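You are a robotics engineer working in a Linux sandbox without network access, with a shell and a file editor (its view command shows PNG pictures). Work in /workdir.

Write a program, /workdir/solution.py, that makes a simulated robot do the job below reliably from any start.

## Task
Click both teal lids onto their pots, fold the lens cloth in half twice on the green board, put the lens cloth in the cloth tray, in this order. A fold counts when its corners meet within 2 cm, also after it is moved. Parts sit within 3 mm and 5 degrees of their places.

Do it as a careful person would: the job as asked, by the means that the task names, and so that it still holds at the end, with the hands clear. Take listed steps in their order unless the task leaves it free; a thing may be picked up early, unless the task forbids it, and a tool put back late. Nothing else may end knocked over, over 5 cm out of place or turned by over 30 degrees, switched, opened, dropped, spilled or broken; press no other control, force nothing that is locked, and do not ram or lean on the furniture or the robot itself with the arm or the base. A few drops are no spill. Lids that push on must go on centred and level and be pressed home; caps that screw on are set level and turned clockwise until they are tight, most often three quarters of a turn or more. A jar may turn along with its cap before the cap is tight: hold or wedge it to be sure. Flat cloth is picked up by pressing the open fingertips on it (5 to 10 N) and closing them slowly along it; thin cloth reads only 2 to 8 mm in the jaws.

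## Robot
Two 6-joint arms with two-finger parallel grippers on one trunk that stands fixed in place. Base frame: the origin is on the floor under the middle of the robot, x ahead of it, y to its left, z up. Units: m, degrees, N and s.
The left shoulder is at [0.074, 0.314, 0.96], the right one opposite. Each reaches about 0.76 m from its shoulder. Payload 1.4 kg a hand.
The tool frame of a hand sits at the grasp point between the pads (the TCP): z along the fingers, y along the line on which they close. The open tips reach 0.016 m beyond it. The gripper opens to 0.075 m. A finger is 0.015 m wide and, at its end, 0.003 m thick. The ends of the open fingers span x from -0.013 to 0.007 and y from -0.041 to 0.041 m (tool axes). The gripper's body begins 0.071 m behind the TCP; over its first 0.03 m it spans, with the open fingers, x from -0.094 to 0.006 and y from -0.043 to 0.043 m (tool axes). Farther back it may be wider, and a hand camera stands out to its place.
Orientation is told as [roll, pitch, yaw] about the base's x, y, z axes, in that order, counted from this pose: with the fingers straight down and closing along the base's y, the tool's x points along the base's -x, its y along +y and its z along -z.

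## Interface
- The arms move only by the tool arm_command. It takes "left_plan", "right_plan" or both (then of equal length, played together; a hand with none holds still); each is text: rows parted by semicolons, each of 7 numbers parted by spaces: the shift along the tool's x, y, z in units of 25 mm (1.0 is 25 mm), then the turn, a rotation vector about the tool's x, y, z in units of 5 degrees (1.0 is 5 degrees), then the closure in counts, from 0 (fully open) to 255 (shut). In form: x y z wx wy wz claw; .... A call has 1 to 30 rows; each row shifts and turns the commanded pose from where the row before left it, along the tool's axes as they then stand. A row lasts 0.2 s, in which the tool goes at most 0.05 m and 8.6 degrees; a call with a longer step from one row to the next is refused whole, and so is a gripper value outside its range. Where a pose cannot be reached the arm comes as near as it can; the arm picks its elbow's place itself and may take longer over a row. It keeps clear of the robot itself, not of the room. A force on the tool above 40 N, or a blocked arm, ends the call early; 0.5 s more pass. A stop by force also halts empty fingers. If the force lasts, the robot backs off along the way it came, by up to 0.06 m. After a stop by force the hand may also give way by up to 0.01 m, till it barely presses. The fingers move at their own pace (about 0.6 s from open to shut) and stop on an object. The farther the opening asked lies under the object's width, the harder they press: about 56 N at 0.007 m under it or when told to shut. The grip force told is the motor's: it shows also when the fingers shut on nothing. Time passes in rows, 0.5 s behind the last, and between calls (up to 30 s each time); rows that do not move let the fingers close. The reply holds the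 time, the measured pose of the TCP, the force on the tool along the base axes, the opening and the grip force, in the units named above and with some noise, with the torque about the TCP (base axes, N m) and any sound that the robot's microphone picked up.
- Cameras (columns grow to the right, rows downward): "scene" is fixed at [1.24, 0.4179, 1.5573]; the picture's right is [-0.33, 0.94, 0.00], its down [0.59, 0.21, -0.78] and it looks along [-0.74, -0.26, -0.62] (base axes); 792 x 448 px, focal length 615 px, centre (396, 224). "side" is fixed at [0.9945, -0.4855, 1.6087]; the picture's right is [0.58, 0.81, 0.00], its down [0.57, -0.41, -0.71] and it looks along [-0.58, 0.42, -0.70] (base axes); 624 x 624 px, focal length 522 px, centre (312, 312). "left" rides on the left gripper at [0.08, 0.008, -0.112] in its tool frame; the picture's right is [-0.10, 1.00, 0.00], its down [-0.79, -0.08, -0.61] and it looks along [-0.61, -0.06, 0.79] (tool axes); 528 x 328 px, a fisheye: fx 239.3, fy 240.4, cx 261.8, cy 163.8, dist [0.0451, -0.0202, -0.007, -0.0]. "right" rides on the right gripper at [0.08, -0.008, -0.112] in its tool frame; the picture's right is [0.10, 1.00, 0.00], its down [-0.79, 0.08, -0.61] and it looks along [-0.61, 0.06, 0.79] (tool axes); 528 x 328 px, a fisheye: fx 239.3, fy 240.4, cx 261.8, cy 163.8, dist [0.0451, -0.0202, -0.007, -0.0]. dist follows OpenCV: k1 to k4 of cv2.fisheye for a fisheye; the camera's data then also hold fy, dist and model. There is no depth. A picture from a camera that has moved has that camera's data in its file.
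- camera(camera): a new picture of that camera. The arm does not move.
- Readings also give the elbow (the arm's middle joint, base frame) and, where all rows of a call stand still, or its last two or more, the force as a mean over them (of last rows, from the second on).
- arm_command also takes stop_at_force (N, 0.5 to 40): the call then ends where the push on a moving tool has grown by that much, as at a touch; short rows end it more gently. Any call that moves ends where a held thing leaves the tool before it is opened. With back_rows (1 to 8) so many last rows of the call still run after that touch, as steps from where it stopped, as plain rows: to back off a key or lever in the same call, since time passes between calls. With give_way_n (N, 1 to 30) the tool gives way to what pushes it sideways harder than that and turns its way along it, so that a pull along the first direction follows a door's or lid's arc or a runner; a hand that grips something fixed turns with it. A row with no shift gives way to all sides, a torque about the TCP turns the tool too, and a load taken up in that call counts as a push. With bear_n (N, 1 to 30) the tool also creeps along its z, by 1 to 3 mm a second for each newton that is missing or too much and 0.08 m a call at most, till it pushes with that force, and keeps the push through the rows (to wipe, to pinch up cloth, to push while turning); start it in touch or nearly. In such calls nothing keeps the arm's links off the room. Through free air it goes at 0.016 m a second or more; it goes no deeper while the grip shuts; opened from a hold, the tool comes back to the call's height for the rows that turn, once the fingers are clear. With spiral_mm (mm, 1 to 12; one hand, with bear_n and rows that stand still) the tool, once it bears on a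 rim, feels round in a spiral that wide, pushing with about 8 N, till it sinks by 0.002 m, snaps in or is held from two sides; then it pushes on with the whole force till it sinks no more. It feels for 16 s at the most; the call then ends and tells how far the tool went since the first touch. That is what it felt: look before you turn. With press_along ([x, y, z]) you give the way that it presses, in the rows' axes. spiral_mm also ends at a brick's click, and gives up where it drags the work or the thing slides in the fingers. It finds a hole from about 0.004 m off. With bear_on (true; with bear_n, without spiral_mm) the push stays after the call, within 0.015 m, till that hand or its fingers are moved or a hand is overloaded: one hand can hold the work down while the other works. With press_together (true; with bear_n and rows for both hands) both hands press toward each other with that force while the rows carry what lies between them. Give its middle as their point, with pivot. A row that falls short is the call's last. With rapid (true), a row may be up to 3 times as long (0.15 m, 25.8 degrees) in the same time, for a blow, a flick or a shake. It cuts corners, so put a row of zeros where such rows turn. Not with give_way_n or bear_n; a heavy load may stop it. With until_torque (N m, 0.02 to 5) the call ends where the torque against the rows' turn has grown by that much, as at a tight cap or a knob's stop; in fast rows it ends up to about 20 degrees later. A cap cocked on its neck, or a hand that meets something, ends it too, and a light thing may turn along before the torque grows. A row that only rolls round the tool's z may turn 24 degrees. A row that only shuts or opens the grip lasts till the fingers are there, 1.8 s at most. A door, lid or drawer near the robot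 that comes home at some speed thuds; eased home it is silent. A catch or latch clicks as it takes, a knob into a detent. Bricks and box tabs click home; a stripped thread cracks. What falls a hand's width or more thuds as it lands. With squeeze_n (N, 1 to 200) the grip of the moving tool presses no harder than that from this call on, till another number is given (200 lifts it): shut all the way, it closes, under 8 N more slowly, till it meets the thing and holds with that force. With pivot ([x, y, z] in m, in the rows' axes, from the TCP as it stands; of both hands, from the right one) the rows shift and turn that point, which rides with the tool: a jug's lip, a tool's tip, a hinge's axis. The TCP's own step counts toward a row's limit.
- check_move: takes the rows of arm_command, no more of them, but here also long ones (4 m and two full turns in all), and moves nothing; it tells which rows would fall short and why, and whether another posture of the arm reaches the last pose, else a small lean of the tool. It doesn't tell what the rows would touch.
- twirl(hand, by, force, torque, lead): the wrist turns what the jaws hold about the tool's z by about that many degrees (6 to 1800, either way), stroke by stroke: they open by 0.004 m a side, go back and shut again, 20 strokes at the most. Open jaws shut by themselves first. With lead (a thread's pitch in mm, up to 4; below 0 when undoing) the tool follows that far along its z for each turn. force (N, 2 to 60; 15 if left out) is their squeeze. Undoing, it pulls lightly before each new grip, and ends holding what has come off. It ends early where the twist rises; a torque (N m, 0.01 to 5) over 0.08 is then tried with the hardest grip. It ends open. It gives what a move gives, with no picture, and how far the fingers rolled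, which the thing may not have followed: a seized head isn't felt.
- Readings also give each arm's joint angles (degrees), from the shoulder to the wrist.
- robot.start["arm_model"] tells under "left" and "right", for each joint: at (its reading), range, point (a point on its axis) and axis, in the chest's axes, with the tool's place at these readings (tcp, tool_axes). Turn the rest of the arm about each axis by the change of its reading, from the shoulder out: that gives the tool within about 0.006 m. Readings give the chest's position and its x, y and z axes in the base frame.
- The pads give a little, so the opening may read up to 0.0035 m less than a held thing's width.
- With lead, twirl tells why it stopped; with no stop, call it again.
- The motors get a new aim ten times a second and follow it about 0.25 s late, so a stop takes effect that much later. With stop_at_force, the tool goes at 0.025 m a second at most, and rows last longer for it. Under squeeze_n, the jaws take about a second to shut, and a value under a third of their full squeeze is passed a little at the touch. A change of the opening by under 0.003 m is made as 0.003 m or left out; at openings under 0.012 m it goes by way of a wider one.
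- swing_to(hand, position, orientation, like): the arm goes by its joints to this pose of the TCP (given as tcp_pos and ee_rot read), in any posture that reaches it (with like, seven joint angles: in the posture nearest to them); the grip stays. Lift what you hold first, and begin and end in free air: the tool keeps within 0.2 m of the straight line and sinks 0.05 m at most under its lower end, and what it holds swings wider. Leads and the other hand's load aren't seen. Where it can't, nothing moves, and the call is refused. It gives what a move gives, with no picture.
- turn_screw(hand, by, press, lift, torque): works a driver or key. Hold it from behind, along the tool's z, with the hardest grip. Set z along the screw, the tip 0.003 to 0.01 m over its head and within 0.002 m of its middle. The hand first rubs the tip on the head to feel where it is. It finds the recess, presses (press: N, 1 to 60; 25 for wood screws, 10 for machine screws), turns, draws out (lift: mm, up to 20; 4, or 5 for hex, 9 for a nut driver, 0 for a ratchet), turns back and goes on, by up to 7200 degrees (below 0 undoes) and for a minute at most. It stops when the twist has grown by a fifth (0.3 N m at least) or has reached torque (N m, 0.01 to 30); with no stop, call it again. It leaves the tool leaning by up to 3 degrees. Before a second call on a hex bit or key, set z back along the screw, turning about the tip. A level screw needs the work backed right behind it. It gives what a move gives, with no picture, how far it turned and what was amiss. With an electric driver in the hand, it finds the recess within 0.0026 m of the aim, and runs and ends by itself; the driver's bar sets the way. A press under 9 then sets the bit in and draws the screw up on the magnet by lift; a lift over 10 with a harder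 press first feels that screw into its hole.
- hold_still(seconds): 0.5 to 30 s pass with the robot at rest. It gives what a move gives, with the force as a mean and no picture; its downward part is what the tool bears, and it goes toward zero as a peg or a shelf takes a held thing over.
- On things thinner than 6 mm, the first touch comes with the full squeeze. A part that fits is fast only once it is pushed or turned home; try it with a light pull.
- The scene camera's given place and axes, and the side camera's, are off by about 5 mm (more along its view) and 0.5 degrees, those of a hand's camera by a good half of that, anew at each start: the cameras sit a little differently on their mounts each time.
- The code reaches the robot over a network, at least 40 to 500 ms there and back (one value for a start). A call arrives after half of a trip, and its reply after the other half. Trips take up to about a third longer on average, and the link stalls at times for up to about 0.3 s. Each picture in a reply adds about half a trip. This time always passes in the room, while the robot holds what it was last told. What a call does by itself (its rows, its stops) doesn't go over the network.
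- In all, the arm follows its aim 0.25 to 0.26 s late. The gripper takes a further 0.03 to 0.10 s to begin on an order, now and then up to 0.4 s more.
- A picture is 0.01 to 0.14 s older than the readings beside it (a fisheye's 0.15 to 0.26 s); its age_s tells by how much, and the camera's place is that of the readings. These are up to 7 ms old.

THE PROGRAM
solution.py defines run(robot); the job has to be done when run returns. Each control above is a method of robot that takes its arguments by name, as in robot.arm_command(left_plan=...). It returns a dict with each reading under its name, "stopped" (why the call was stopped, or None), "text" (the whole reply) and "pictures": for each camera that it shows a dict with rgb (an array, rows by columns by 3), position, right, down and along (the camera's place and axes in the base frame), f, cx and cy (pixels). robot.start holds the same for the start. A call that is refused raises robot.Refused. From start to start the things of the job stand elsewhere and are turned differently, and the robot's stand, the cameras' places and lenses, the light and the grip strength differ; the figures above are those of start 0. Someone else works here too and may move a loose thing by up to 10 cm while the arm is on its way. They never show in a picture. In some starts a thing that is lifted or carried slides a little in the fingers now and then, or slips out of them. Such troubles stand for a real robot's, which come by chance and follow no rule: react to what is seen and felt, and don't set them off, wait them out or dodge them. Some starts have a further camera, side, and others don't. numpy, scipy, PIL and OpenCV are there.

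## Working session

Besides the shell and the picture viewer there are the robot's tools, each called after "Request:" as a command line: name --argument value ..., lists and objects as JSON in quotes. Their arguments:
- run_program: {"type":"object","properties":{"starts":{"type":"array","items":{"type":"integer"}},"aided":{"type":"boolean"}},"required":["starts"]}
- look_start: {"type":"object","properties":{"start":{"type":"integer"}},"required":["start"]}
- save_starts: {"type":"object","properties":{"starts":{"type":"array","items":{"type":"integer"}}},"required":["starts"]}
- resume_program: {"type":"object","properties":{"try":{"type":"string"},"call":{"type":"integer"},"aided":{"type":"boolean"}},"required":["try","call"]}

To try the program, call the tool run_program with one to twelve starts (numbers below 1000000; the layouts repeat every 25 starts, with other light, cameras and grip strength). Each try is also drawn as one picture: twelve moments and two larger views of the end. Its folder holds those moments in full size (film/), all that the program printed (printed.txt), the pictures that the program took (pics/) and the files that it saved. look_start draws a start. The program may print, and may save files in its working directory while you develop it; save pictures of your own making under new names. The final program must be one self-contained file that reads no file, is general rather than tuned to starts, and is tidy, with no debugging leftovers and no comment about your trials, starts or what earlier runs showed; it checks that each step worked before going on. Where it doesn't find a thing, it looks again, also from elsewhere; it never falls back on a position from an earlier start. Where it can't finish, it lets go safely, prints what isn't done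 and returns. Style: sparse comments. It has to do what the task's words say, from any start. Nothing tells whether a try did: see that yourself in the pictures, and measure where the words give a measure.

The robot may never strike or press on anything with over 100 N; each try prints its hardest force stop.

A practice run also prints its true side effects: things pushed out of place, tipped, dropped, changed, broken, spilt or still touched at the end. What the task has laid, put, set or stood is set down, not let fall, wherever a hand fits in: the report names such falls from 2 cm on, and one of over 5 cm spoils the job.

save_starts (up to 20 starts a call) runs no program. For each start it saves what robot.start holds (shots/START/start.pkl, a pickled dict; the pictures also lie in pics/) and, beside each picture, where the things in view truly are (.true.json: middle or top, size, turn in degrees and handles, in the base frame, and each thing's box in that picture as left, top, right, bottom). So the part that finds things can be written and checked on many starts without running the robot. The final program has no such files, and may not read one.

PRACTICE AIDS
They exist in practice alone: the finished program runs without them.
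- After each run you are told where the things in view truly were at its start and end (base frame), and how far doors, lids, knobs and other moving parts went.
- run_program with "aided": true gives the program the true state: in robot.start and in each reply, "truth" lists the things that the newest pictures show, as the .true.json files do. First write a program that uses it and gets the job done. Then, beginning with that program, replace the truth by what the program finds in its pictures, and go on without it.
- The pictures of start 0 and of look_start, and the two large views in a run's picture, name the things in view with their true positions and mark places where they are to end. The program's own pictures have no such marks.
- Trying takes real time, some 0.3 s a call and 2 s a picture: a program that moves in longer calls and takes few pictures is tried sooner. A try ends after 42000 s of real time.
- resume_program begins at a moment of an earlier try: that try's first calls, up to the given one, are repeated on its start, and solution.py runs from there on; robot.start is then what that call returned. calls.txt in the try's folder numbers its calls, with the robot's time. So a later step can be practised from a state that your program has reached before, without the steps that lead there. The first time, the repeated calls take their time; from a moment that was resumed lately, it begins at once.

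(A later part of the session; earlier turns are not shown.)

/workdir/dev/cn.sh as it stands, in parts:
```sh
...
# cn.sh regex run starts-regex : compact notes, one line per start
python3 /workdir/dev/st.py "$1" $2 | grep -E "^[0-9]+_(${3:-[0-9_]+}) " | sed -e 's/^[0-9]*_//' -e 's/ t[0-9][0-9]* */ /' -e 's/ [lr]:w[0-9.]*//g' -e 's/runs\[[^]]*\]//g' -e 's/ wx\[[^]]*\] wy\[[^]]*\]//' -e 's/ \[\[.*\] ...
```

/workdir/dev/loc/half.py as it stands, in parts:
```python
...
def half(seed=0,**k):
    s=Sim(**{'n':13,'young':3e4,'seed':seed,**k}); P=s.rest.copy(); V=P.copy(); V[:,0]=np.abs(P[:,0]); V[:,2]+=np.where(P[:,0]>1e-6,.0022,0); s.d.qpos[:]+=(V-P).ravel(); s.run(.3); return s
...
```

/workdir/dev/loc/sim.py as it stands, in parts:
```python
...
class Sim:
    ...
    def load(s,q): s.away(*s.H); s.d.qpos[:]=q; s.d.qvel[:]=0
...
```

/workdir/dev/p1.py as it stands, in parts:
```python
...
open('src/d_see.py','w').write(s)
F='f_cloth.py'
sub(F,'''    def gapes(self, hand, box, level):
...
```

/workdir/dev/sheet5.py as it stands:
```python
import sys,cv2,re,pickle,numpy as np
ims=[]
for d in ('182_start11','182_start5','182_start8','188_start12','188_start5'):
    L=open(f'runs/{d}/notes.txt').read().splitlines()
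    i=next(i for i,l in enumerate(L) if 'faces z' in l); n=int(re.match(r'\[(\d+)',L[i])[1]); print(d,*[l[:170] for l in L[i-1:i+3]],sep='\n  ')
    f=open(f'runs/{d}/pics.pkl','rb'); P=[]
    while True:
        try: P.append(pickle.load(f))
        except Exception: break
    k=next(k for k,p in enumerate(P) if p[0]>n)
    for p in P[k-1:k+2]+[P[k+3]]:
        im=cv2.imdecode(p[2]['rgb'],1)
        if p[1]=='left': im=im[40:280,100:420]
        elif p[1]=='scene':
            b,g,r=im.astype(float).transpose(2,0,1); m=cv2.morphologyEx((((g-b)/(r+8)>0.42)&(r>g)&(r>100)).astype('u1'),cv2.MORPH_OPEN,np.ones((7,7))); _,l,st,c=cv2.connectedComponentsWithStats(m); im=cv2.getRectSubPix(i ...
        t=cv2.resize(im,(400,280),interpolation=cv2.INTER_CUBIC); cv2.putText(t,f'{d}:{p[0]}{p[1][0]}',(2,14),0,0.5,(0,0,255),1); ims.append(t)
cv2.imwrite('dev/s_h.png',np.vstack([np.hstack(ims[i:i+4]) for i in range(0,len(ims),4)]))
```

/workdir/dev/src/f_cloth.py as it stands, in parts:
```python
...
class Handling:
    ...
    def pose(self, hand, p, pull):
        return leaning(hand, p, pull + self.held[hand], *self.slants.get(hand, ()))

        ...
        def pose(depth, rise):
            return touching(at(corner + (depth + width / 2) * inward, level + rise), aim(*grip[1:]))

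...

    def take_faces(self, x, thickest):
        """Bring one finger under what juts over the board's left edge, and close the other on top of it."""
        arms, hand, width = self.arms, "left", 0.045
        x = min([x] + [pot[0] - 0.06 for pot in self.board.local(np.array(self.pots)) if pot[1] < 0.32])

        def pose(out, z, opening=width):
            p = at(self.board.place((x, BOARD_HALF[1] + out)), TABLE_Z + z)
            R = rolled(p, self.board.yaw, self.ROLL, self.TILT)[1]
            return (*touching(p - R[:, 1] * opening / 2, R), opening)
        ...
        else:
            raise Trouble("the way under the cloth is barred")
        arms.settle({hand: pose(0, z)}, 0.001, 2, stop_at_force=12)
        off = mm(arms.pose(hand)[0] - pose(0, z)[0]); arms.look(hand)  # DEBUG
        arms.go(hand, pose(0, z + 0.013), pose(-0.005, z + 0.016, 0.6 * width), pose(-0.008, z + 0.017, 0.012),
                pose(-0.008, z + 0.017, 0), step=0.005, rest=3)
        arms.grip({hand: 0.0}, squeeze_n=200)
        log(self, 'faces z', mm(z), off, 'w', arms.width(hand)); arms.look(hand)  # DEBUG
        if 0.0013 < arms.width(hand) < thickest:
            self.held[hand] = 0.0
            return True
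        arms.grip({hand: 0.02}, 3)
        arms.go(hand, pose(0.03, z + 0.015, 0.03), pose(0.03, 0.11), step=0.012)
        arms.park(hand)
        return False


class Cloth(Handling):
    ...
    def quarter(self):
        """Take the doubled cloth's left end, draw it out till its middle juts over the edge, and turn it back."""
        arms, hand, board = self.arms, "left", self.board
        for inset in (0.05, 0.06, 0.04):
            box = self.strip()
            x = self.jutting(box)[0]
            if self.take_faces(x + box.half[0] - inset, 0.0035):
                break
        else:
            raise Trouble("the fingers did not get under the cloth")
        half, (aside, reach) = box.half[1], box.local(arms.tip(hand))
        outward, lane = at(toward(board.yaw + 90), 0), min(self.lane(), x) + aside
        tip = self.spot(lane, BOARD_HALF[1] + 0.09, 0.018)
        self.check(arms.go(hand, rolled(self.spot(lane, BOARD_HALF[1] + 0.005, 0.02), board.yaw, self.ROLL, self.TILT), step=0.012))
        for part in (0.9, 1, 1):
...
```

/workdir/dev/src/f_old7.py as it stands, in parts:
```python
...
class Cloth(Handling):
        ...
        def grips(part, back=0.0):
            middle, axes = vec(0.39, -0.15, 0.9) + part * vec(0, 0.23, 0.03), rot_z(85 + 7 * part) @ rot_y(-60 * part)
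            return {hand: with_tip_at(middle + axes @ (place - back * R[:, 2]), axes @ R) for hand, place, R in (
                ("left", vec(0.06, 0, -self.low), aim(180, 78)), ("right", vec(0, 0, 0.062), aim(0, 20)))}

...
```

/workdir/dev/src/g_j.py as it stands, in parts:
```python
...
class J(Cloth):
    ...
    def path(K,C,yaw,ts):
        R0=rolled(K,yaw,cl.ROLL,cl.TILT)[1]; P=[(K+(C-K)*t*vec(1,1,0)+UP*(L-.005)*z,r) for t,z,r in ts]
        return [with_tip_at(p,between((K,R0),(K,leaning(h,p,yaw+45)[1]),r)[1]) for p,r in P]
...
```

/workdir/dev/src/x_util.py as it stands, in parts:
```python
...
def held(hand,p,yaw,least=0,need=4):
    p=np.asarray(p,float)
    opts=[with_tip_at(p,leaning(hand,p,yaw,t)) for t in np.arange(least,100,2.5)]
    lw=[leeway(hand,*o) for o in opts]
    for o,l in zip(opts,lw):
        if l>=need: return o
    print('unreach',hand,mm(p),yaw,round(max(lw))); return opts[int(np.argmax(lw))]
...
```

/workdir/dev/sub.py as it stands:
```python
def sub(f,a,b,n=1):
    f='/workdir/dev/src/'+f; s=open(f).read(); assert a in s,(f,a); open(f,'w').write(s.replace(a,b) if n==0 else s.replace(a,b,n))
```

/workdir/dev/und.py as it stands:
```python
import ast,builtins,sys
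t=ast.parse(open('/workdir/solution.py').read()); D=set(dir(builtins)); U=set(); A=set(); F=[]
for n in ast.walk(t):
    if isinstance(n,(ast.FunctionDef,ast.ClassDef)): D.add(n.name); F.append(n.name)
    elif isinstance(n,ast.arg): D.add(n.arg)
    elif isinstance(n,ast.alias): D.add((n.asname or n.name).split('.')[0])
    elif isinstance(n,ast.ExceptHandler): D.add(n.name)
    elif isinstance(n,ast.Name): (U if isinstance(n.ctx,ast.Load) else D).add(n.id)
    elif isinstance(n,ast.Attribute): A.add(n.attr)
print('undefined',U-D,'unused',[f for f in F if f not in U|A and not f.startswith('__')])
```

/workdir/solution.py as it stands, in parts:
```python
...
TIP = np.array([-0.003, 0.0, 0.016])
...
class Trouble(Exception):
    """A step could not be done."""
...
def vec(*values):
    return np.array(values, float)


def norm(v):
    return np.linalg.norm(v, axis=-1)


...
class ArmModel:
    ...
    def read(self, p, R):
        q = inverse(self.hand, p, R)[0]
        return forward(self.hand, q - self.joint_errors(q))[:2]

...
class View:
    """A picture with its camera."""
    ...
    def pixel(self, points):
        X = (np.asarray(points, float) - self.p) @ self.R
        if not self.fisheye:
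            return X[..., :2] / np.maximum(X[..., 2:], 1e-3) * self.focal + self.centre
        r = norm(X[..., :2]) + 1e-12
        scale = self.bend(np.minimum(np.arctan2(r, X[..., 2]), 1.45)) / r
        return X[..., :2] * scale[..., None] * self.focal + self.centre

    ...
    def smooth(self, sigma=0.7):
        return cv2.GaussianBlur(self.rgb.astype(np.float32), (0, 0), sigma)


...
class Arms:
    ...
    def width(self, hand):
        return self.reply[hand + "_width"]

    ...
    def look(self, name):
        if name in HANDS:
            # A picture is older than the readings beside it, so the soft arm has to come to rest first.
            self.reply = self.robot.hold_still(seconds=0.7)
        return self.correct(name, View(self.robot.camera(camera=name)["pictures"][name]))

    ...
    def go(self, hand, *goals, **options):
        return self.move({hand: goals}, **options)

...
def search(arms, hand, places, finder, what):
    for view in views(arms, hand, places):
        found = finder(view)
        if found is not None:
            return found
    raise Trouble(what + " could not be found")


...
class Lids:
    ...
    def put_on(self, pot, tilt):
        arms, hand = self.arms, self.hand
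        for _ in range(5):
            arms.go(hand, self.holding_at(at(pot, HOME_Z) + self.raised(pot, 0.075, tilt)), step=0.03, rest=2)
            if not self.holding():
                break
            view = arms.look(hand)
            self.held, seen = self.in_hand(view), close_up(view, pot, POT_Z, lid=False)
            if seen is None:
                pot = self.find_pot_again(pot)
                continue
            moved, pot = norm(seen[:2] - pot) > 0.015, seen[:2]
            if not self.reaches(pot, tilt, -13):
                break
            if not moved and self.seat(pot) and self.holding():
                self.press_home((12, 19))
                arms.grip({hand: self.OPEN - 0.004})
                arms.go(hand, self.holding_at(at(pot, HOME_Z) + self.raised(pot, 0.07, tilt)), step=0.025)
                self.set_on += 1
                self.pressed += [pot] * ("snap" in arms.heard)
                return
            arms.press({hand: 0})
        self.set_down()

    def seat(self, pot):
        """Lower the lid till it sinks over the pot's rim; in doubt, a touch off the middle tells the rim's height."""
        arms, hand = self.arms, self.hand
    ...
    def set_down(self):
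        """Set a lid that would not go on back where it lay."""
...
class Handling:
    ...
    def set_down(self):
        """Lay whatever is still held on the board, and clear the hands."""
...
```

```bash
cd /workdir; sed -i 's/(r+8)>0.42/(r+8)>0.33/' dev/sheet5.py; python3 dev/sheet5.py >/dev/null; grep -hB3 -A1 "faces z" runs/17[0-9]_*/notes.txt runs/18[0-8]_*/notes.txt | grep -E "half|STOP|faces|drawn" | sed -E 's/^\[[0-9]+\] t[0-9]+ +//; s/half .*jut (\S+) STAG (\S+).*/\nJ\1 \2/; s/STOP.*/STOP/; s/drawn (\[[^]]*\] \S+ \S+ \S+).*/D \1/' | tr -d '\r' | awk 'BEGIN{ORS=" "} /^$/{printf "\n";next} {print}' | cut -c1-130 | grep " D " | tail -50
```

```text
J13 [[2,4,-3],[0,3,-1]] STOP faces z 5 [0, 1, 0] w 0.0021 D [-92, -39] 5 159 8 
J11 [[-10,-12,-1],[2,0,0]] faces z 4 [1, 1, 0] w 0.0021 D [-87, -40] 3 161 2 STOP faces z 6 [-1, 0, 0] w 0.0024 
J13 [[3,-4,0],[0,3,-4]] STOP faces z 7 [0, 0, 0] w 0.002 D [-104, -40] 3 158 3 
J16 [[0,4,-1],[0,1,-4]] STOP faces z 4 [0, 0, 0] w 0.0023 D [-109, -31] 3 158 8 
J13 [[-12,-18,0],[1,8,-3]] STOP STOP faces z 7 [0, 0, 0] w 0.0019 D [-57, -38] 3 165 3 STOP STOP faces z 7 [-1, 1, 0] w 0.0034 
J14 [[1,-1,-1],[-1,2,0]] faces z 4 [0, 0, 0] w 0.0018 D [14, -70] 17 100 21 
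J13 [[2,10,-3],[6,8,-15]] faces z 4 [0, 0, 0] w 0.0029 D [-55, -25] 4 159 2 
J16 [[0,0,-1],[2,6,0]] STOP STOP faces z 10 [0, 0, -1] w 0.0018 D [-38, -41] 5 164 5 
J13 [[-13,-11,0],[-2,3,-1]] STOP STOP faces z 8 [0, 0, 0] w 0.002 D [-43, -37] 6 161 3 
J16 [[-14,1,-2],[0,3,-1]] faces z 4 [0, 0, 1] w 0.0021 D [-84, -31] 0 163 4 STOP STOP faces z 8 [0, 0, 0] w 0.0036 
J11 [[0,0,-1],[5,2,0]] faces z 5 [0, 1, 0] w 0.002 D [-101, -42] 1 157 3 STOP STOP faces z 8 [0, 0, 0] w 0.0038 
J17 [[-27,0,2],[-1,3,-4]] STOP faces z 7 [-1, 0, 0] w 0.003 D [-82, -33] 5 171 2 
J12 [[0,3,-1],[2,4,-1]] faces z 3 [0, -1, 0] w 0.0019 D [-78, -39] 0 162 5 STOP STOP faces z 7 [0, 0, -1] w 0.0024 
J15 [[6,-3,1],[0,-1,-1]] faces z 7 [-1, 0, -1] w 0.0019 D [-82, -34] 4 162 4 STOP faces z 9 [0, 0, 0] w 0.0035 
J16 [[2,-1,-1],[1,1,-1]] faces z 4 [0, 0, 1] w 0.0022 D [-79, -28] 5 163 5 STOP faces z 6 [2, 1, 0] w 0.0038 
J13 [[4,-5,0],[-7,-7,-6]] STOP faces z 6 [-1, 0, -1] w 0.0019 D [-97, -39] 4 161 3 STOP faces z 7 [-1, 0, 0] w 0.0026 
J16 [[7,9,-21],[3,-2,-1]] faces z 6 [2, 1, -1] w 0.002 D [-79, -31] 3 163 4 
J15 [[0,-9,-2],[1,-11,-7]] faces z 5 [1, 0, 0] w 0.002 D [-89, -34] 5 157 2 faces z 5 [1, 0, 0] w 0.0032 
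J15 [[1,6,-4],[1,4,-2]] STOP faces z 5 [0, 0, 0] w 0.002 D [-61, -37] 3 166 2 
J12 [[1,-4,-1],[4,0,-9]] faces z 5 [1, 1, 0] w 0.0019 D [-107, -45] 0 154 4 
J15 [[-3,0,0],[3,0,-1]] faces z 2 [-1, 0, 0] w 0.0027 D [-67, -27] 4 162 4 
J15 [[3,4,-5],[2,-1,-1]] STOP faces z 4 [1, 0, 0] w 0.0019 D [-62, -37] 5 164 4 STOP faces z 4 [0, 0, 0] w 0.0027 
J16 [[1,-2,-1],[2,3,-1]] faces z 3 [0, 0, -1] w 0.0022 D [-64, -34] 1 166 3 faces z 3 [-1, 0, 0] w 0.0025 
J10 [[0,1,-1],[0,3,-5]] faces z 4 [1, 0, 0] w 0.0018 D [-92, -43] 2 162 2 faces z 4 [0, 1, 0] w 0.0024 
J18 [[-1,1,-1],[6,-1,-2]] STOP STOP faces z 8 [1, 1, 0] w 0.0017 D [8, -78] 23 107 28 
J10 [[2,8,-5],[5,1,-13]] STOP faces z 6 [0, 0, -1] w 0.0017 D [-88, -37] 5 156 2 STOP STOP faces z 8 [0, 0, -1] w 0.0036 
J14 [[0,0,-1],[2,-1,-1]] faces z 1 [1, 0, 0] w 0.0019 D [-71, -32] 7 161 2 faces z 2 [1, 0, 0] w 0.0026 
J12 [[-12,-13,1],[1,-2,-11]] faces z 4 [0, 0, 0] w 0.0021 D [-101, -36] 0 150 3 
J11 [[3,-4,-5],[4,-4,-1]] faces z 3 [0, 0, 0] w 0.0021 D [-101, -36] 2 156 3 STOP faces z 5 [1, 0, 1] w 0.0024 
J14 [[1,1,-2],[4,0,-3]] STOP faces z 6 [0, 0, 1] w 0.0018 D [-93, -39] 5 161 2 faces z 4 [0, 1, 0] w 0.0028 
J18 [[-28,-7,4],[1,6,0]] faces z 6 [0, 0, -1] w 0.0024 D [-80, -9] 4 157 5 STOP faces z 8 [-1, 0, 0] w 0.0022 
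J8 [[0,-5,-10],[1,-1,-1]] faces z 4 [1, -1, 0] w 0.0022 D [-104, -30] 3 158 2 
J18 [[-4,2,-1],[1,1,0]] faces z 4 [1, 0, 0] w 0.0018 D [28, -51] 22 99 19 
J14 [[1,-2,0],[1,1,-1]] faces z 3 [0, 0, 0] w 0.0019 D [-85, -41] 2 161 4 faces z 3 [0, 0, 0] w 0.0048 
J15 [[4,2,1],[2,0,-12]] faces z 5 [1, 0, 1] w 0.0019 D [-77, -40] 5 168 6 
J13 [[-9,-7,0],[3,4,0]] faces z 3 [0, 1, -1] w 0.002 D [-73, -40] 0 169 3 faces z 3 [0, 0, 0] w 0.0023 
J12 [[11,7,-6],[2,0,-1]] faces z 3 [0, 1, 0] w 0.002 D [-61, -43] 3 163 3 STOP STOP faces z 7 [0, 0, -1] w 0.0023 
J11 [[1,3,-2],[3,3,-5]] STOP faces z 7 [0, 0, 0] w 0.002 D [-105, -43] 3 158 4 STOP STOP faces z 9 [0, 0, 0] w 0.0035 
J16 [[-13,-12,2],[5,4,0]] faces z 1 [0, 0, 1] w 0.0019 D [-70, -31] 7 161 1 faces z 1 [0, 0, 0] w 0.0035 
J15 [[1,2,-2],[5,4,-9]] faces z 5 [0, 0, 0] w 0.002 D [-113, -35] 5 154 5 faces z 5 [0, -1, 0] w 0.002 
J8 [[1,-1,0],[1,4,-5]] faces z 3 [0, 0, -1] w 0.0018 D [-97, -45] 3 154 2 faces z 3 [0, 1, 0] w 0.0024 
J13 [[13,-8,0],[1,-5,-11]] faces z 4 [0, -1, 0] w 0.0018 D [-103, -45] 3 162 3 
J13 [[-11,-13,-11],[1,2,-4]] faces z 3 [0, 0, 0] w 0.0018 D [-103, -45] 2 161 3 faces z 4 [0, -2, 0] w 0.004 
J14 [[-5,0,0],[1,-2,-1]] faces z 5 [1, -1, 0] w 0.002 D [-102, -33] 3 156 2 faces z 5 [0, 0, 0] w 0.0022 
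J17 [[5,-3,-2],[6,-6,-8]] faces z 5 [0, 0, 0] w 0.0019 D [-95, -40] 4 156 2 STOP STOP faces z 9 [0, 0, 0] w 0.0079 STOP STOP faces
J5 [[2,5,-1],[0,3,-7]] STOP STOP faces z 8 [0, 0, -1] w 0.0018 D [-41, -47] 6 157 2 STOP faces z 6 [0, 0, 0] w 0.004 
J12 [[3,2,-7],[2,4,0]] STOP STOP faces z 8 [0, 0, 0] w 0.002 D [-53, -39] 4 166 4 STOP faces z 6 [1, 0, 0] w 0.0035 
J10 [[-1,-4,0],[5,-2,-1]] faces z 3 [1, 0, 0] w 0.0019 D [-80, -43] 3 166 6 STOP faces z 6 [1, 0, 0] w 0.0038 
J13 [[-1,3,0],[12,-7,-7]] faces z 3 [0, -1, 0] w 0.0019 D [-83, -41] 2 161 2 faces z 3 [1, -1, 1] w 0.0045 
J10 [[1,-1,-1],[1,5,0]] STOP faces z 7 [0, -1, 0] w 0.0019 D [-88, -44] 1 165 3 STOP faces z 7 [0, 0, -1] w 0.0019 
```

View /workdir/dev/s_h.png

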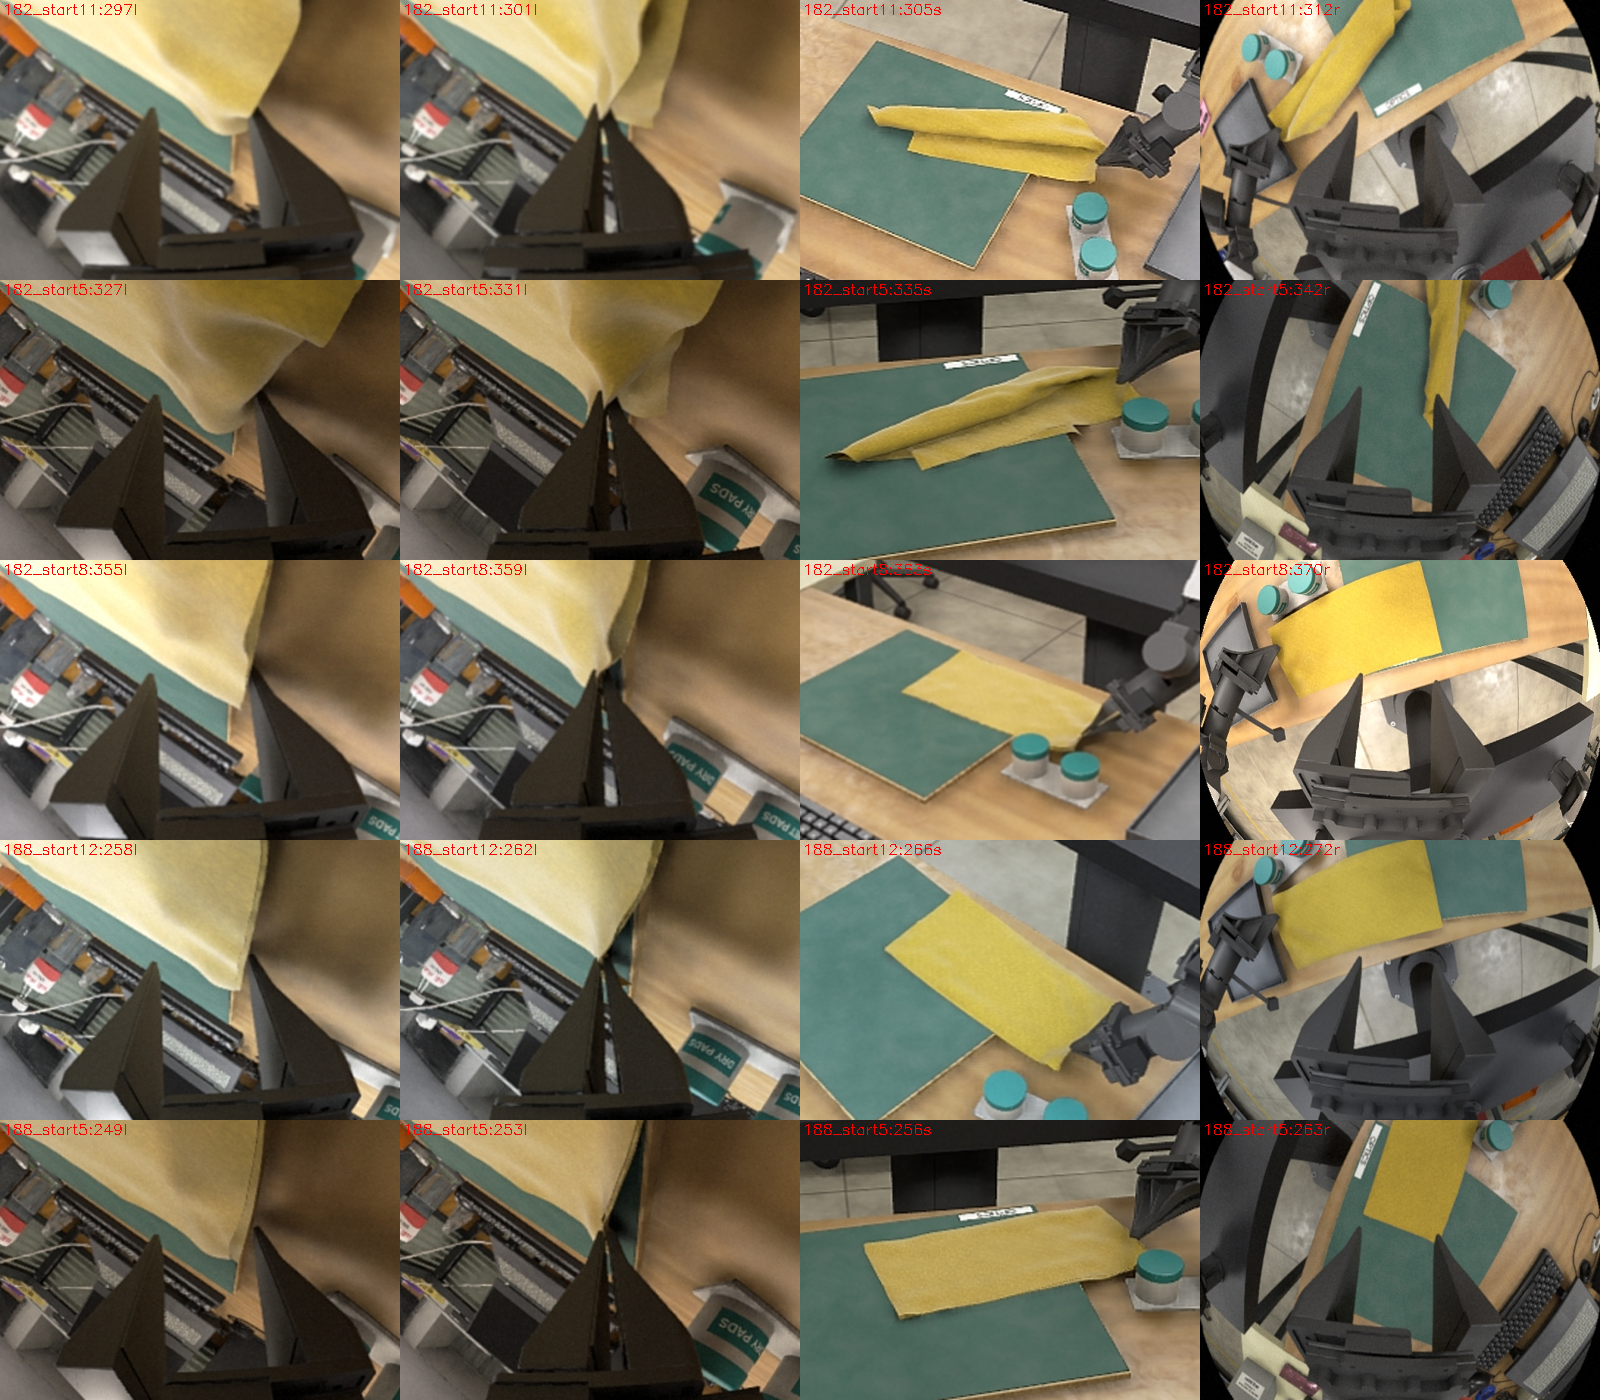

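```bash
cd /workdir; grep -n "^class View" -A48 solution.py; cat > dev/left_behind.py <<'E'
import sys,cv2,re,pickle,glob,numpy as np
sys.path.insert(0,'/workdir')
from solution import *
lib=[]
for nf in sorted(glob.glob('runs/17[0-9]_*/notes.txt')+glob.glob('runs/18[0-8]_*/notes.txt')):
    L=open(nf).read().splitlines(); want={}
    for i,l in enumerate(L):
        if 'faces z' in l and i+1<len(L) and 'drawn' in L[i+1]:
            want[int(re.match(r'\[(\d+)',l)[1])+2]=L[i+1]
    if not want: continue
    f=open(nf.replace('notes.txt','pics.pkl'),'rb')
    while True:
        try: p=pickle.load(f)
        except Exception: break
        if p[0] in want and p[1]=='left': lib.append((nf.split('/')[1],want[p[0]],p[2]))
pickle.dump(lib,open('dev/grips.pkl','wb')); print(len(lib))
ims=[]
for d,l,v in lib:
    im=cv2.imdecode(v['rgb'],1)[80:180,215:335].copy(); cv2.rectangle(im,(276-215,126-80),(294-215,140-80),(255,0,0),1); t=cv2.resize(im,(192,160))
    P=np.array(eval(re.search(r'\[\[.*\]\]',l)[0])); P=P[np.argsort(P[:,1])]; g=int(np.linalg.norm(P[3]-P[2]))
    cv2.putText(t,f'{d.replace("start","")} {g}',(2,12),0,0.45,(0,0,255),1); ims.append(t)
while len(ims)%10: ims.append(ims[0]*0)
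cv2.imwrite('dev/s_i.png',np.vstack([np.hstack(ims[i:i+10]) for i in range(0,len(ims),10)]))
E
python3 dev/left_behind.py; for d in runs/18[128]_*; do awk '/ sides /{f=1;s=""} f&&/pinch/{sub(/.*pinch /,"");gsub(/, /,",");s=s" | "$0} f&&/layed/{match($0,/STAG [^ ]*/);print FILENAME,substr($0,RSTART+5,RLENGTH-5),s;f=0;exit}' $d/notes.txt; done | sed 's/runs.//;s/.notes.txt//;s/start//;s/yaw //g;s/tilt //g;s/off //g' | cut -c1-220
```

```text
210:class View:
211-    """A picture with its camera."""
212-
213-    def __init__(self, picture):
214-        self.rgb = np.ascontiguousarray(picture["rgb"])
215-        self.height, self.width = self.rgb.shape[:2]
216-        self.p = np.array(picture["position"], float)
217-        self.R = nearest_rotation(np.transpose([picture["right"], picture["down"], picture["along"]]))
218-        self.told = self.p, self.R
219-        self.focal = vec(picture["f"], picture.get("fy", picture["f"]))
220-        self.centre = vec(picture["cx"], picture["cy"]) - 0.5
221-        self.fisheye = picture.get("model") == "fisheye"
222-        self.dist = np.array(picture.get("dist", np.zeros(4)), float)
223-        self.tool = None
224-
225-    def bend(self, angle):
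226-        q, k = angle * angle, self.dist
227-        return angle * (1 + q * (k[0] + q * (k[1] + q * (k[2] + q * k[3]))))
228-
229-    def pixel(self, points):
230-        X = (np.asarray(points, float) - self.p) @ self.R
231-        if not self.fisheye:
232-            return X[..., :2] / np.maximum(X[..., 2:], 1e-3) * self.focal + self.centre
233-        r = norm(X[..., :2]) + 1e-12
234-        scale = self.bend(np.minimum(np.arctan2(r, X[..., 2]), 1.45)) / r
235-        return X[..., :2] * scale[..., None] * self.focal + self.centre
236-
237-    def own_rays(self, pixels):
238-        m = (np.asarray(pixels, float) - self.centre) / self.focal
239-        if not self.fisheye:
240-            return unit(np.concatenate([m, np.ones_like(m[..., :1])], -1))
241-        r = np.minimum(norm(m), 1.35) + 1e-12
242-        angle = r
243-        for _ in range(8):
244-            angle = angle + r - self.bend(angle)
245-        return np.concatenate([unit(m) * np.sin(angle)[..., None], np.cos(angle)[..., None]], -1)
246-
247-    def rays(self, pixels):
248-        return self.own_rays(pixels) @ self.R.T
249-
250-    def on_level(self, pixels, z):
251-        d = self.rays(pixels)
252-        return self.p + d * ((z - self.p[2]) / np.minimum(d[..., 2], -1e-3))[..., None]
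253-
254-    def inside(self, pixels, border=2):
255-        ok = np.all((pixels >= border) & (pixels <= vec(self.width, self.height) - 1 - border), -1)
256-        return ok & (norm((pixels - self.centre) / self.focal) < 1.08) if self.fisheye else ok
257-
258-    def sample(self, image, pixels):
63
181_40 [[-1,4,-1],[3,4,-1]]  | l -92 17.5 [1,-1,5] [-3,0,4] w 0.0019 | r 82 0.0 [0,0,4] [0,1,4] w 0.0019
181_41 [[-1,-7,0],[-14,-59,-11]]  | l -90 0.0 [1,-1,6] [0,-1,7] w 0.0018 | r 76 0.0 [0,0,5] [-3,0,5] w 0.0019
181_43 [[2,1,-1],[1,6,-2]]  | l -95 0.0 [0,0,8] [0,2,8] w 0.0019 | r 85 0.0 [-1,-1,6] [0,-1,6] w 0.0019
181_44 [[0,-7,1],[0,3,0]]  | l -96 0.0 [0,0,6] [2,1,6] w 0.0019 | r 83 0.0 [1,0,4] [2,-1,4] w 0.0019
181_45 [[1,3,-4],[0,1,-3]]  | l -99 0.0 [1,0,6] [0,1,5] w 0.0019 | r 85 0.0 [1,0,5] [0,0,4] w 0.0019
181_46 [[7,15,-20],[1,2,0]]  | l -91 30.0 [2,-1,7] [-3,-2,7] w 0.002 | r 75 0.0 [0,0,5] [0,-1,5] w 0.002
181_49 [[-2,-1,-5],[7,-8,-18]]  | l -93 22.5 [0,-1,10] [-2,0,10] w 0.0016 | r -98 0.0 [0,0,3] [1,-1,3] w 0.002
181_50 [[-149,54,22],[-94,72,3]]  | l -80 0.0 [1,1,5] [-2,1,5] w 0.0014 | r 101 0.0 [0,0,5] [2,0,5] w 0.0018
181_52 [[-170,89,12],[0,101,0]]  | l -89 0.0 [-2,1,5] [-4,2,5] w 0.0 | r 96 0.0 [0,0,5] [-2,-1,5] w 0.007 | l -89 0.0 [1,-1,6] [-5,2,5] w 0.0 | l -89 0.0 [-2,1,5] [-3,2,5] w 0.0011
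181_53 [[-11,3,2],[2,5,0]]  | l -78 0.0 [-1,0,7] [-2,0,8] w 0.0019 | r 90 0.0 [0,1,5] [1,0,5] w 0.0019
181_58 [[-13,-11,-22],[-1,-1,0]]  | l -79 0.0 [1,0,7] [0,-1,6] w 0.0021 | r 86 0.0 [-1,0,4] [-1,0,2] w 0.0 | r 86 0.0 [0,0,5] [-2,0,2] w 0.0018
182_0 [[1,-2,-1],[1,4,0]]  | l -96 0.0 [1,-1,5] [0,-1,4] w 0.002 | r 85 0.0 [0,0,5] [2,0,5] w 0.002
182_10 [[-1,-1,-1],[0,6,-11]]  | l -96 0.0 [-1,0,6] [0,1,6] w 0.0021 | r 81 0.0 [1,0,7] [1,0,6] w 0.0018
182_11 [[0,6,-1],[4,0,-4]]  | l -90 10.0 [1,-3,8] [-3,-1,7] w 0.0017 | r 87 0.0 [1,0,7] [0,-1,7] w 0.0017
182_16 [[0,-1,-1],[2,0,-3]]  | l -93 0.0 [0,-1,3] [-1,0,4] w 0.0019 | r 85 0.0 [0,0,5] [-2,0,4] w 0.0019
182_2 [[-13,-16,2],[3,-5,-15]]  | l -93 0.0 [1,0,3] [1,1,2] w 0.0018 | r 86 0.0 [1,0,6] [0,0,6] w 0.0014
182_20 [[1,-2,-4],[2,0,-5]]  | l -101 0.0 [2,0,5] [0,2,5] w 0.0022 | r 76 0.0 [0,-1,5] [-1,-1,5] w 0.0018
182_21 [[-27,18,1],[34,23,-1]]  | l -98 40.0 [1,-1,8] [-2,-1,8] w 0.0018 | r 76 0.0 [1,-1,5] [4,-1,5] w 0.002
182_24 [[6,-2,-5],[0,4,0]]  | l -92 20.0 [0,0,9] [-1,-1,9] w 0.002 | r -99 0.0 [-1,0,3] [0,0,3] w 0.0022
182_5 [[-5,7,-2],[3,3,0]]  | l -85 0.0 [1,-1,5] [2,-1,5] w 0.0018 | r 92 0.0 [0,0,4] [1,-1,4] w 0.002
182_8 [[1,-3,-1],[-1,1,0]]  | l -96 0.0 [0,0,5] [-2,0,6] w 0.0019 | r 83 0.0 [0,0,5] [1,-1,5] w 0.0019
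182_9 [[1,4,2],[1,2,-14]]  | l -92 5.0 [0,0,6] [1,0,6] w 0.0019 | r 87 0.0 [0,0,5] [1,-1,5] w 0.0019
188_0 [[-9,-9,-2],[1,4,-1]]  | l -86 0.0 [3,-2,6] [0,-1,5] w 0.0018 | r 88 0.0 [1,1,5] [0,0,5] w 0.0018
188_12 [[-14,-13,4],[3,1,-9]]  | l -101 0.0 [-1,0,4] [0,0,5] w 0.0023 | r 81 0.0 [1,-1,5] [0,-1,6] w 0.002
188_16 [[-14,-6,-1],[5,6,0]]  | l -81 0.0 [0,1,4] [-2,1,4] w 0.0019 | r 96 0.0 [-1,1,5] [0,1,4] w 0.0019
188_17 [[2,5,-2],[4,7,-19]]  | l -89 32.5 [0,-1,6] [0,-1,6] w 0.002 | r 79 0.0 [0,-1,6] [2,-2,7] w 0.002
188_2 [[-1,-4,0],[0,2,-8]]  | l -95 0.0 [3,-1,5] [0,0,3] w 0.0021 | r 83 0.0 [0,-1,6] [-1,-1,7] w 0.0018
188_20 [[14,-10,-3],[1,-8,-19]]  | l -103 0.0 [1,-2,4] [-1,0,5] w 0.002 | r 80 0.0 [-2,-1,5] [-1,-1,6] w 0.0018
188_21 [[17,79,-2],[-54,182,-5]]  | l -86 27.5 [0,-1,11] [-2,-1,8] w 0.0018 | r 75 0.0 [0,1,5] [1,0,5] w 0.0 | r 75 0.0 [0,1,5] [4,0,5] w 0.0007
188_23 [[-158,63,12],[-36,73,-10]]  | l -87 0.0 [0,0,8] [-4,1,9] w 0.0 | r 98 0.0 [1,-1,5] [0,-2,5] w 0.002 | l -87 0.0 [0,-1,8] [-5,1,8] w 0.0015
188_24 [[2,-3,0],[-8,-1,0]]  | l -91 37.5 [-1,-2,7] [3,-2,8] w 0.0017 | r -107 0.0 [2,0,8] [0,-1,3] w 0.002
188_5 [[1,-1,0],[-1,3,-8]]  | l -89 0.0 [1,-1,5] [1,0,5] w 0.0 | r 93 0.0 [1,0,4] [-1,0,4] w 0.0 | l -89 0.0 [1,0,6] [-3,0,5] w 0.002 | r 93 0.0 [2,2,4] [-4,0,4] w 0.002
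188_8 [[0,-4,0],[4,-3,-2]]  | l -91 0.0 [1,0,5] [0,1,6] w 0.0019 | r 90 0.0 [0,-1,5] [1,-2,5] w 0.0016
188_9 [[-1,1,0],[-2,3,0]]  | l -96 12.5 [0,0,4] [1,1,5] w 0.0022 | r 80 0.0 [2,1,5] [1,-2,5] w 0.0022
```

View /workdir/dev/s_i.png

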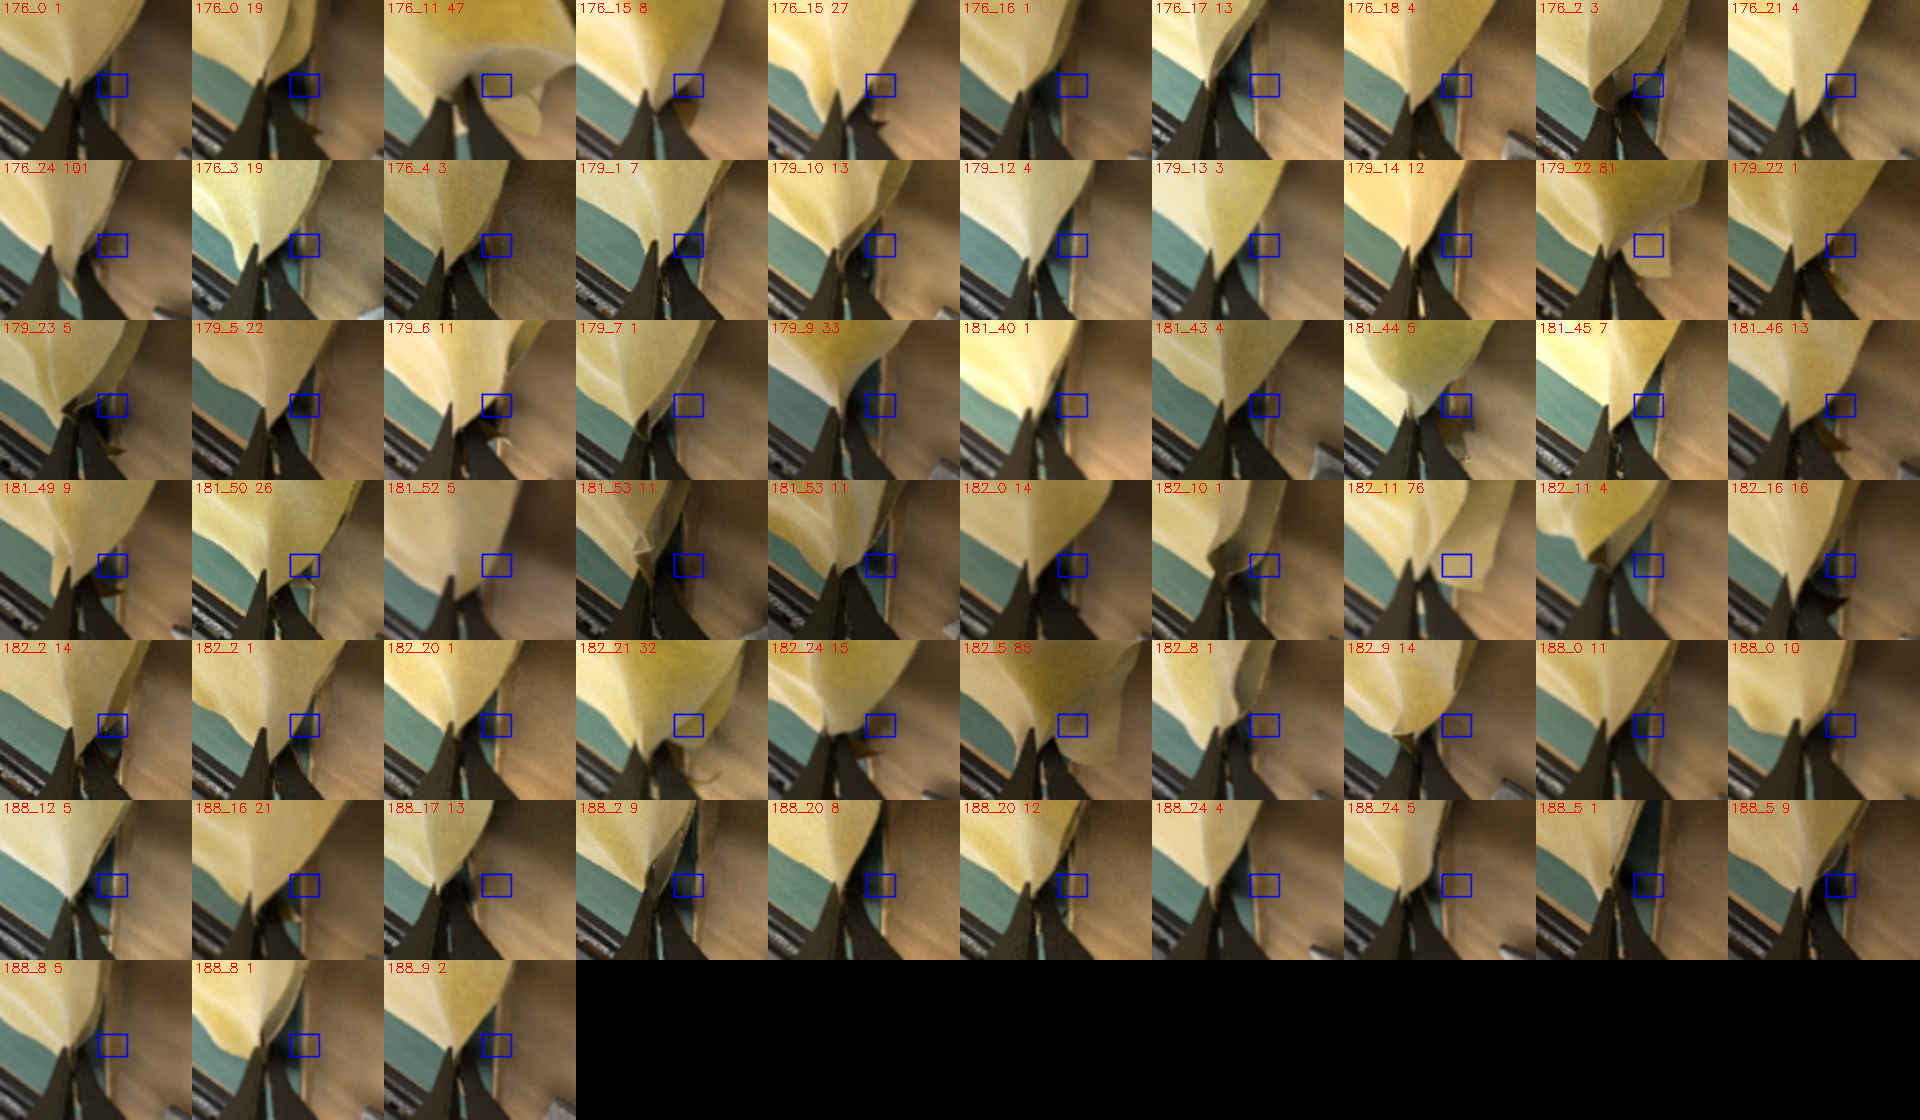

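```bash
cd /workdir/dev; cp src/f_cloth.py src/f_old17.py; cp src/d_see.py src/d_old6.py; cat >> src/d_see.py <<'E'


def cloth_beside(view):
    """The share of cloth in what a hand's camera sees just beside the fingertips that hold the cloth's edge."""
    p, R = view.tool

    def colours(xs, ys):
        points = [TIP + vec(x, y, 0) for x in np.linspace(*xs, 9) for y in np.linspace(*ys, 9)]
        column, row = np.round(view.pixel(p + np.array(points) @ R.T)).astype(int).T
        r, g, b = view.smooth(1.2)[row, column].T
        return (g - b) / np.maximum(r - b, 5), (r > g) & (r - b > 0.2 * r + 5)

    cloth, wood = (np.median(colours(*patch)[0]) for patch in (((0.02, 0.03), (-0.008, 0.004)), ((-0.02, -0.005), (0.04, 0.05))))
    hue, warm = colours((-0.006, 0.003), (0.01, 0.02))
    return np.mean(warm & (hue > (cloth + wood) / 2))
E
cat > ed.py <<'E'
from sub import sub
sub('f_cloth.py','''    def take_faces(self, x, thickest):''','''    def take_faces(self, x, thickest, loose=False):''')
sub('f_cloth.py','''        if 0.0013 < arms.width(hand) < thickest:
            self.held[hand] = 0.0
''','''        if loose and cloth_beside(arms.look(hand)) > 0.65:
            # The lower of two loose layers still lies on the board, so the upper one is laid back.
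            arms.go(hand, pose(0.002, z + 0.015, 0), step=0.005, rest=1)
        elif 0.0013 < arms.width(hand) < thickest:
            self.held[hand] = 0.0
''')
sub('f_cloth.py','for inset in (0.05, 0.06, 0.04):','for inset in (0.05, 0.066, 0.08):')
sub('f_cloth.py','box.half[0] - inset, 0.0035):','box.half[0] - inset, 0.0035, loose=True):')
E
PYTHONPATH=. python3 ed.py; ./fin; python3 und.py; cd /workdir; cat > dev/t_lb.py <<'E'
import sys,pickle,cv2,numpy as np
sys.path.insert(0,'/workdir')
from solution import *
out=[]
for d,l,v in pickle.load(open('dev/grips.pkl','rb')):
    V=View.__new__(View); V.__dict__.update(v); V.rgb=np.ascontiguousarray(cv2.imdecode(v['rgb'],1)[...,::-1])
    p,R=V.tool; out.append((round(float(cloth_beside(V)),2),d,np.round(V.pixel(p+R@TIP)).astype(int).tolist()))
print(*sorted(out)[::-1][:14],sep='\n')
E
python3 dev/t_lb.py; ls -l --time-style=full-iso runs/189_start10019/pics/{133_scene,562_scene}.png runs/189_start1001/printed.txt runs/189_start10019/printed.txt runs/189_start1001/solution.py runs/189_start6013/printed.txt| awk '{print $7,$9}'; tail -qn1 runs/189_start{1001,10019,6013}/calls.txt
```

```text
built final
undefined set() unused []
(1.0, '182_start5', [265, 145])
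(1.0, '176_start11', [261, 139])
(0.99, '179_start22', [261, 146])
(0.98, '182_start11', [261, 139])
(0.6, '182_start21', [264, 145])
(0.28, '188_start16', [260, 147])
(0.23, '181_start50', [266, 149])
(0.23, '181_start49', [265, 146])
(0.19, '182_start10', [264, 146])
(0.17, '188_start5', [265, 145])
(0.16, '179_start5', [265, 145])
(0.15, '181_start46', [260, 143])
(0.14, '188_start0', [265, 143])
(0.14, '182_start2', [266, 147])
23:18:16.321122272 runs/189_start1001/printed.txt
22:53:57.438142496 runs/189_start1001/solution.py
00:00:00.000000000 runs/189_start10019/pics/133_scene.png
00:00:00.000000000 runs/189_start10019/pics/562_scene.png
00:21:04.105294317 runs/189_start10019/printed.txt
23:18:30.265440093 runs/189_start6013/printed.txt
355 551.8 s arm_command
1000 1779.8 s arm_command
359 590.2 s arm_command
```

```bash
cd /workdir; cp solution.py dev/final_190.py; python3 - <<'E'
s=open('solution.py').read()
a='''                self.set_down()
        raise Trouble("the cloth would not fold neatly")'''
assert s.count(a)==1
open('solution.py','w').write(s.replace(a,'''                self.set_down()
                if self.arms.reply["time"] > 400:
                    break
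        raise Trouble("the cloth would not fold neatly")'''))
E
python3 -m py_compile solution.py && diff solution.py dev/final_189.py
```

```text
1144,1158d1143
< def cloth_beside(view):
<     """The share of cloth in what a hand's camera sees just beside the fingertips that hold the cloth's edge."""
<     p, R = view.tool
< 
<     def colours(xs, ys):
<         points = [TIP + vec(x, y, 0) for x in np.linspace(*xs, 9) for y in np.linspace(*ys, 9)]
<         column, row = np.round(view.pixel(p + np.array(points) @ R.T)).astype(int).T
<         r, g, b = view.smooth(1.2)[row, column].T
<         return (g - b) / np.maximum(r - b, 5), (r > g) & (r - b > 0.2 * r + 5)
< 
<     cloth, wood = (np.median(colours(*patch)[0]) for patch in (((0.02, 0.03), (-0.008, 0.004)), ((-0.02, -0.005), (0.04, 0.05))))
<     hue, warm = colours((-0.006, 0.003), (0.01, 0.02))
<     return np.mean(warm & (hue > (cloth + wood) / 2))
< 
< 
1485c1470
<     def take_faces(self, x, thickest, loose=False):
---
>     def take_faces(self, x, thickest):
1511,1514c1496
<         if loose and cloth_beside(arms.look(hand)) > 0.65:
<             # The lower of two loose layers still lies on the board, so the upper one is laid back.
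<             arms.go(hand, pose(0.002, z + 0.015, 0), step=0.005, rest=1)
<         elif 0.0013 < arms.width(hand) < thickest:
---
>         if 0.0013 < arms.width(hand) < thickest:
1540,1541d1521
<                 if self.arms.reply["time"] > 400:
<                     break
1714c1694
<         for inset in (0.05, 0.066, 0.08):
---
>         for inset in (0.05, 0.06, 0.04):
1717c1697
<             if self.take_faces(x + box.half[0] - inset, 0.0035, loose=True):
---
>             if self.take_faces(x + box.half[0] - inset, 0.0035):
```

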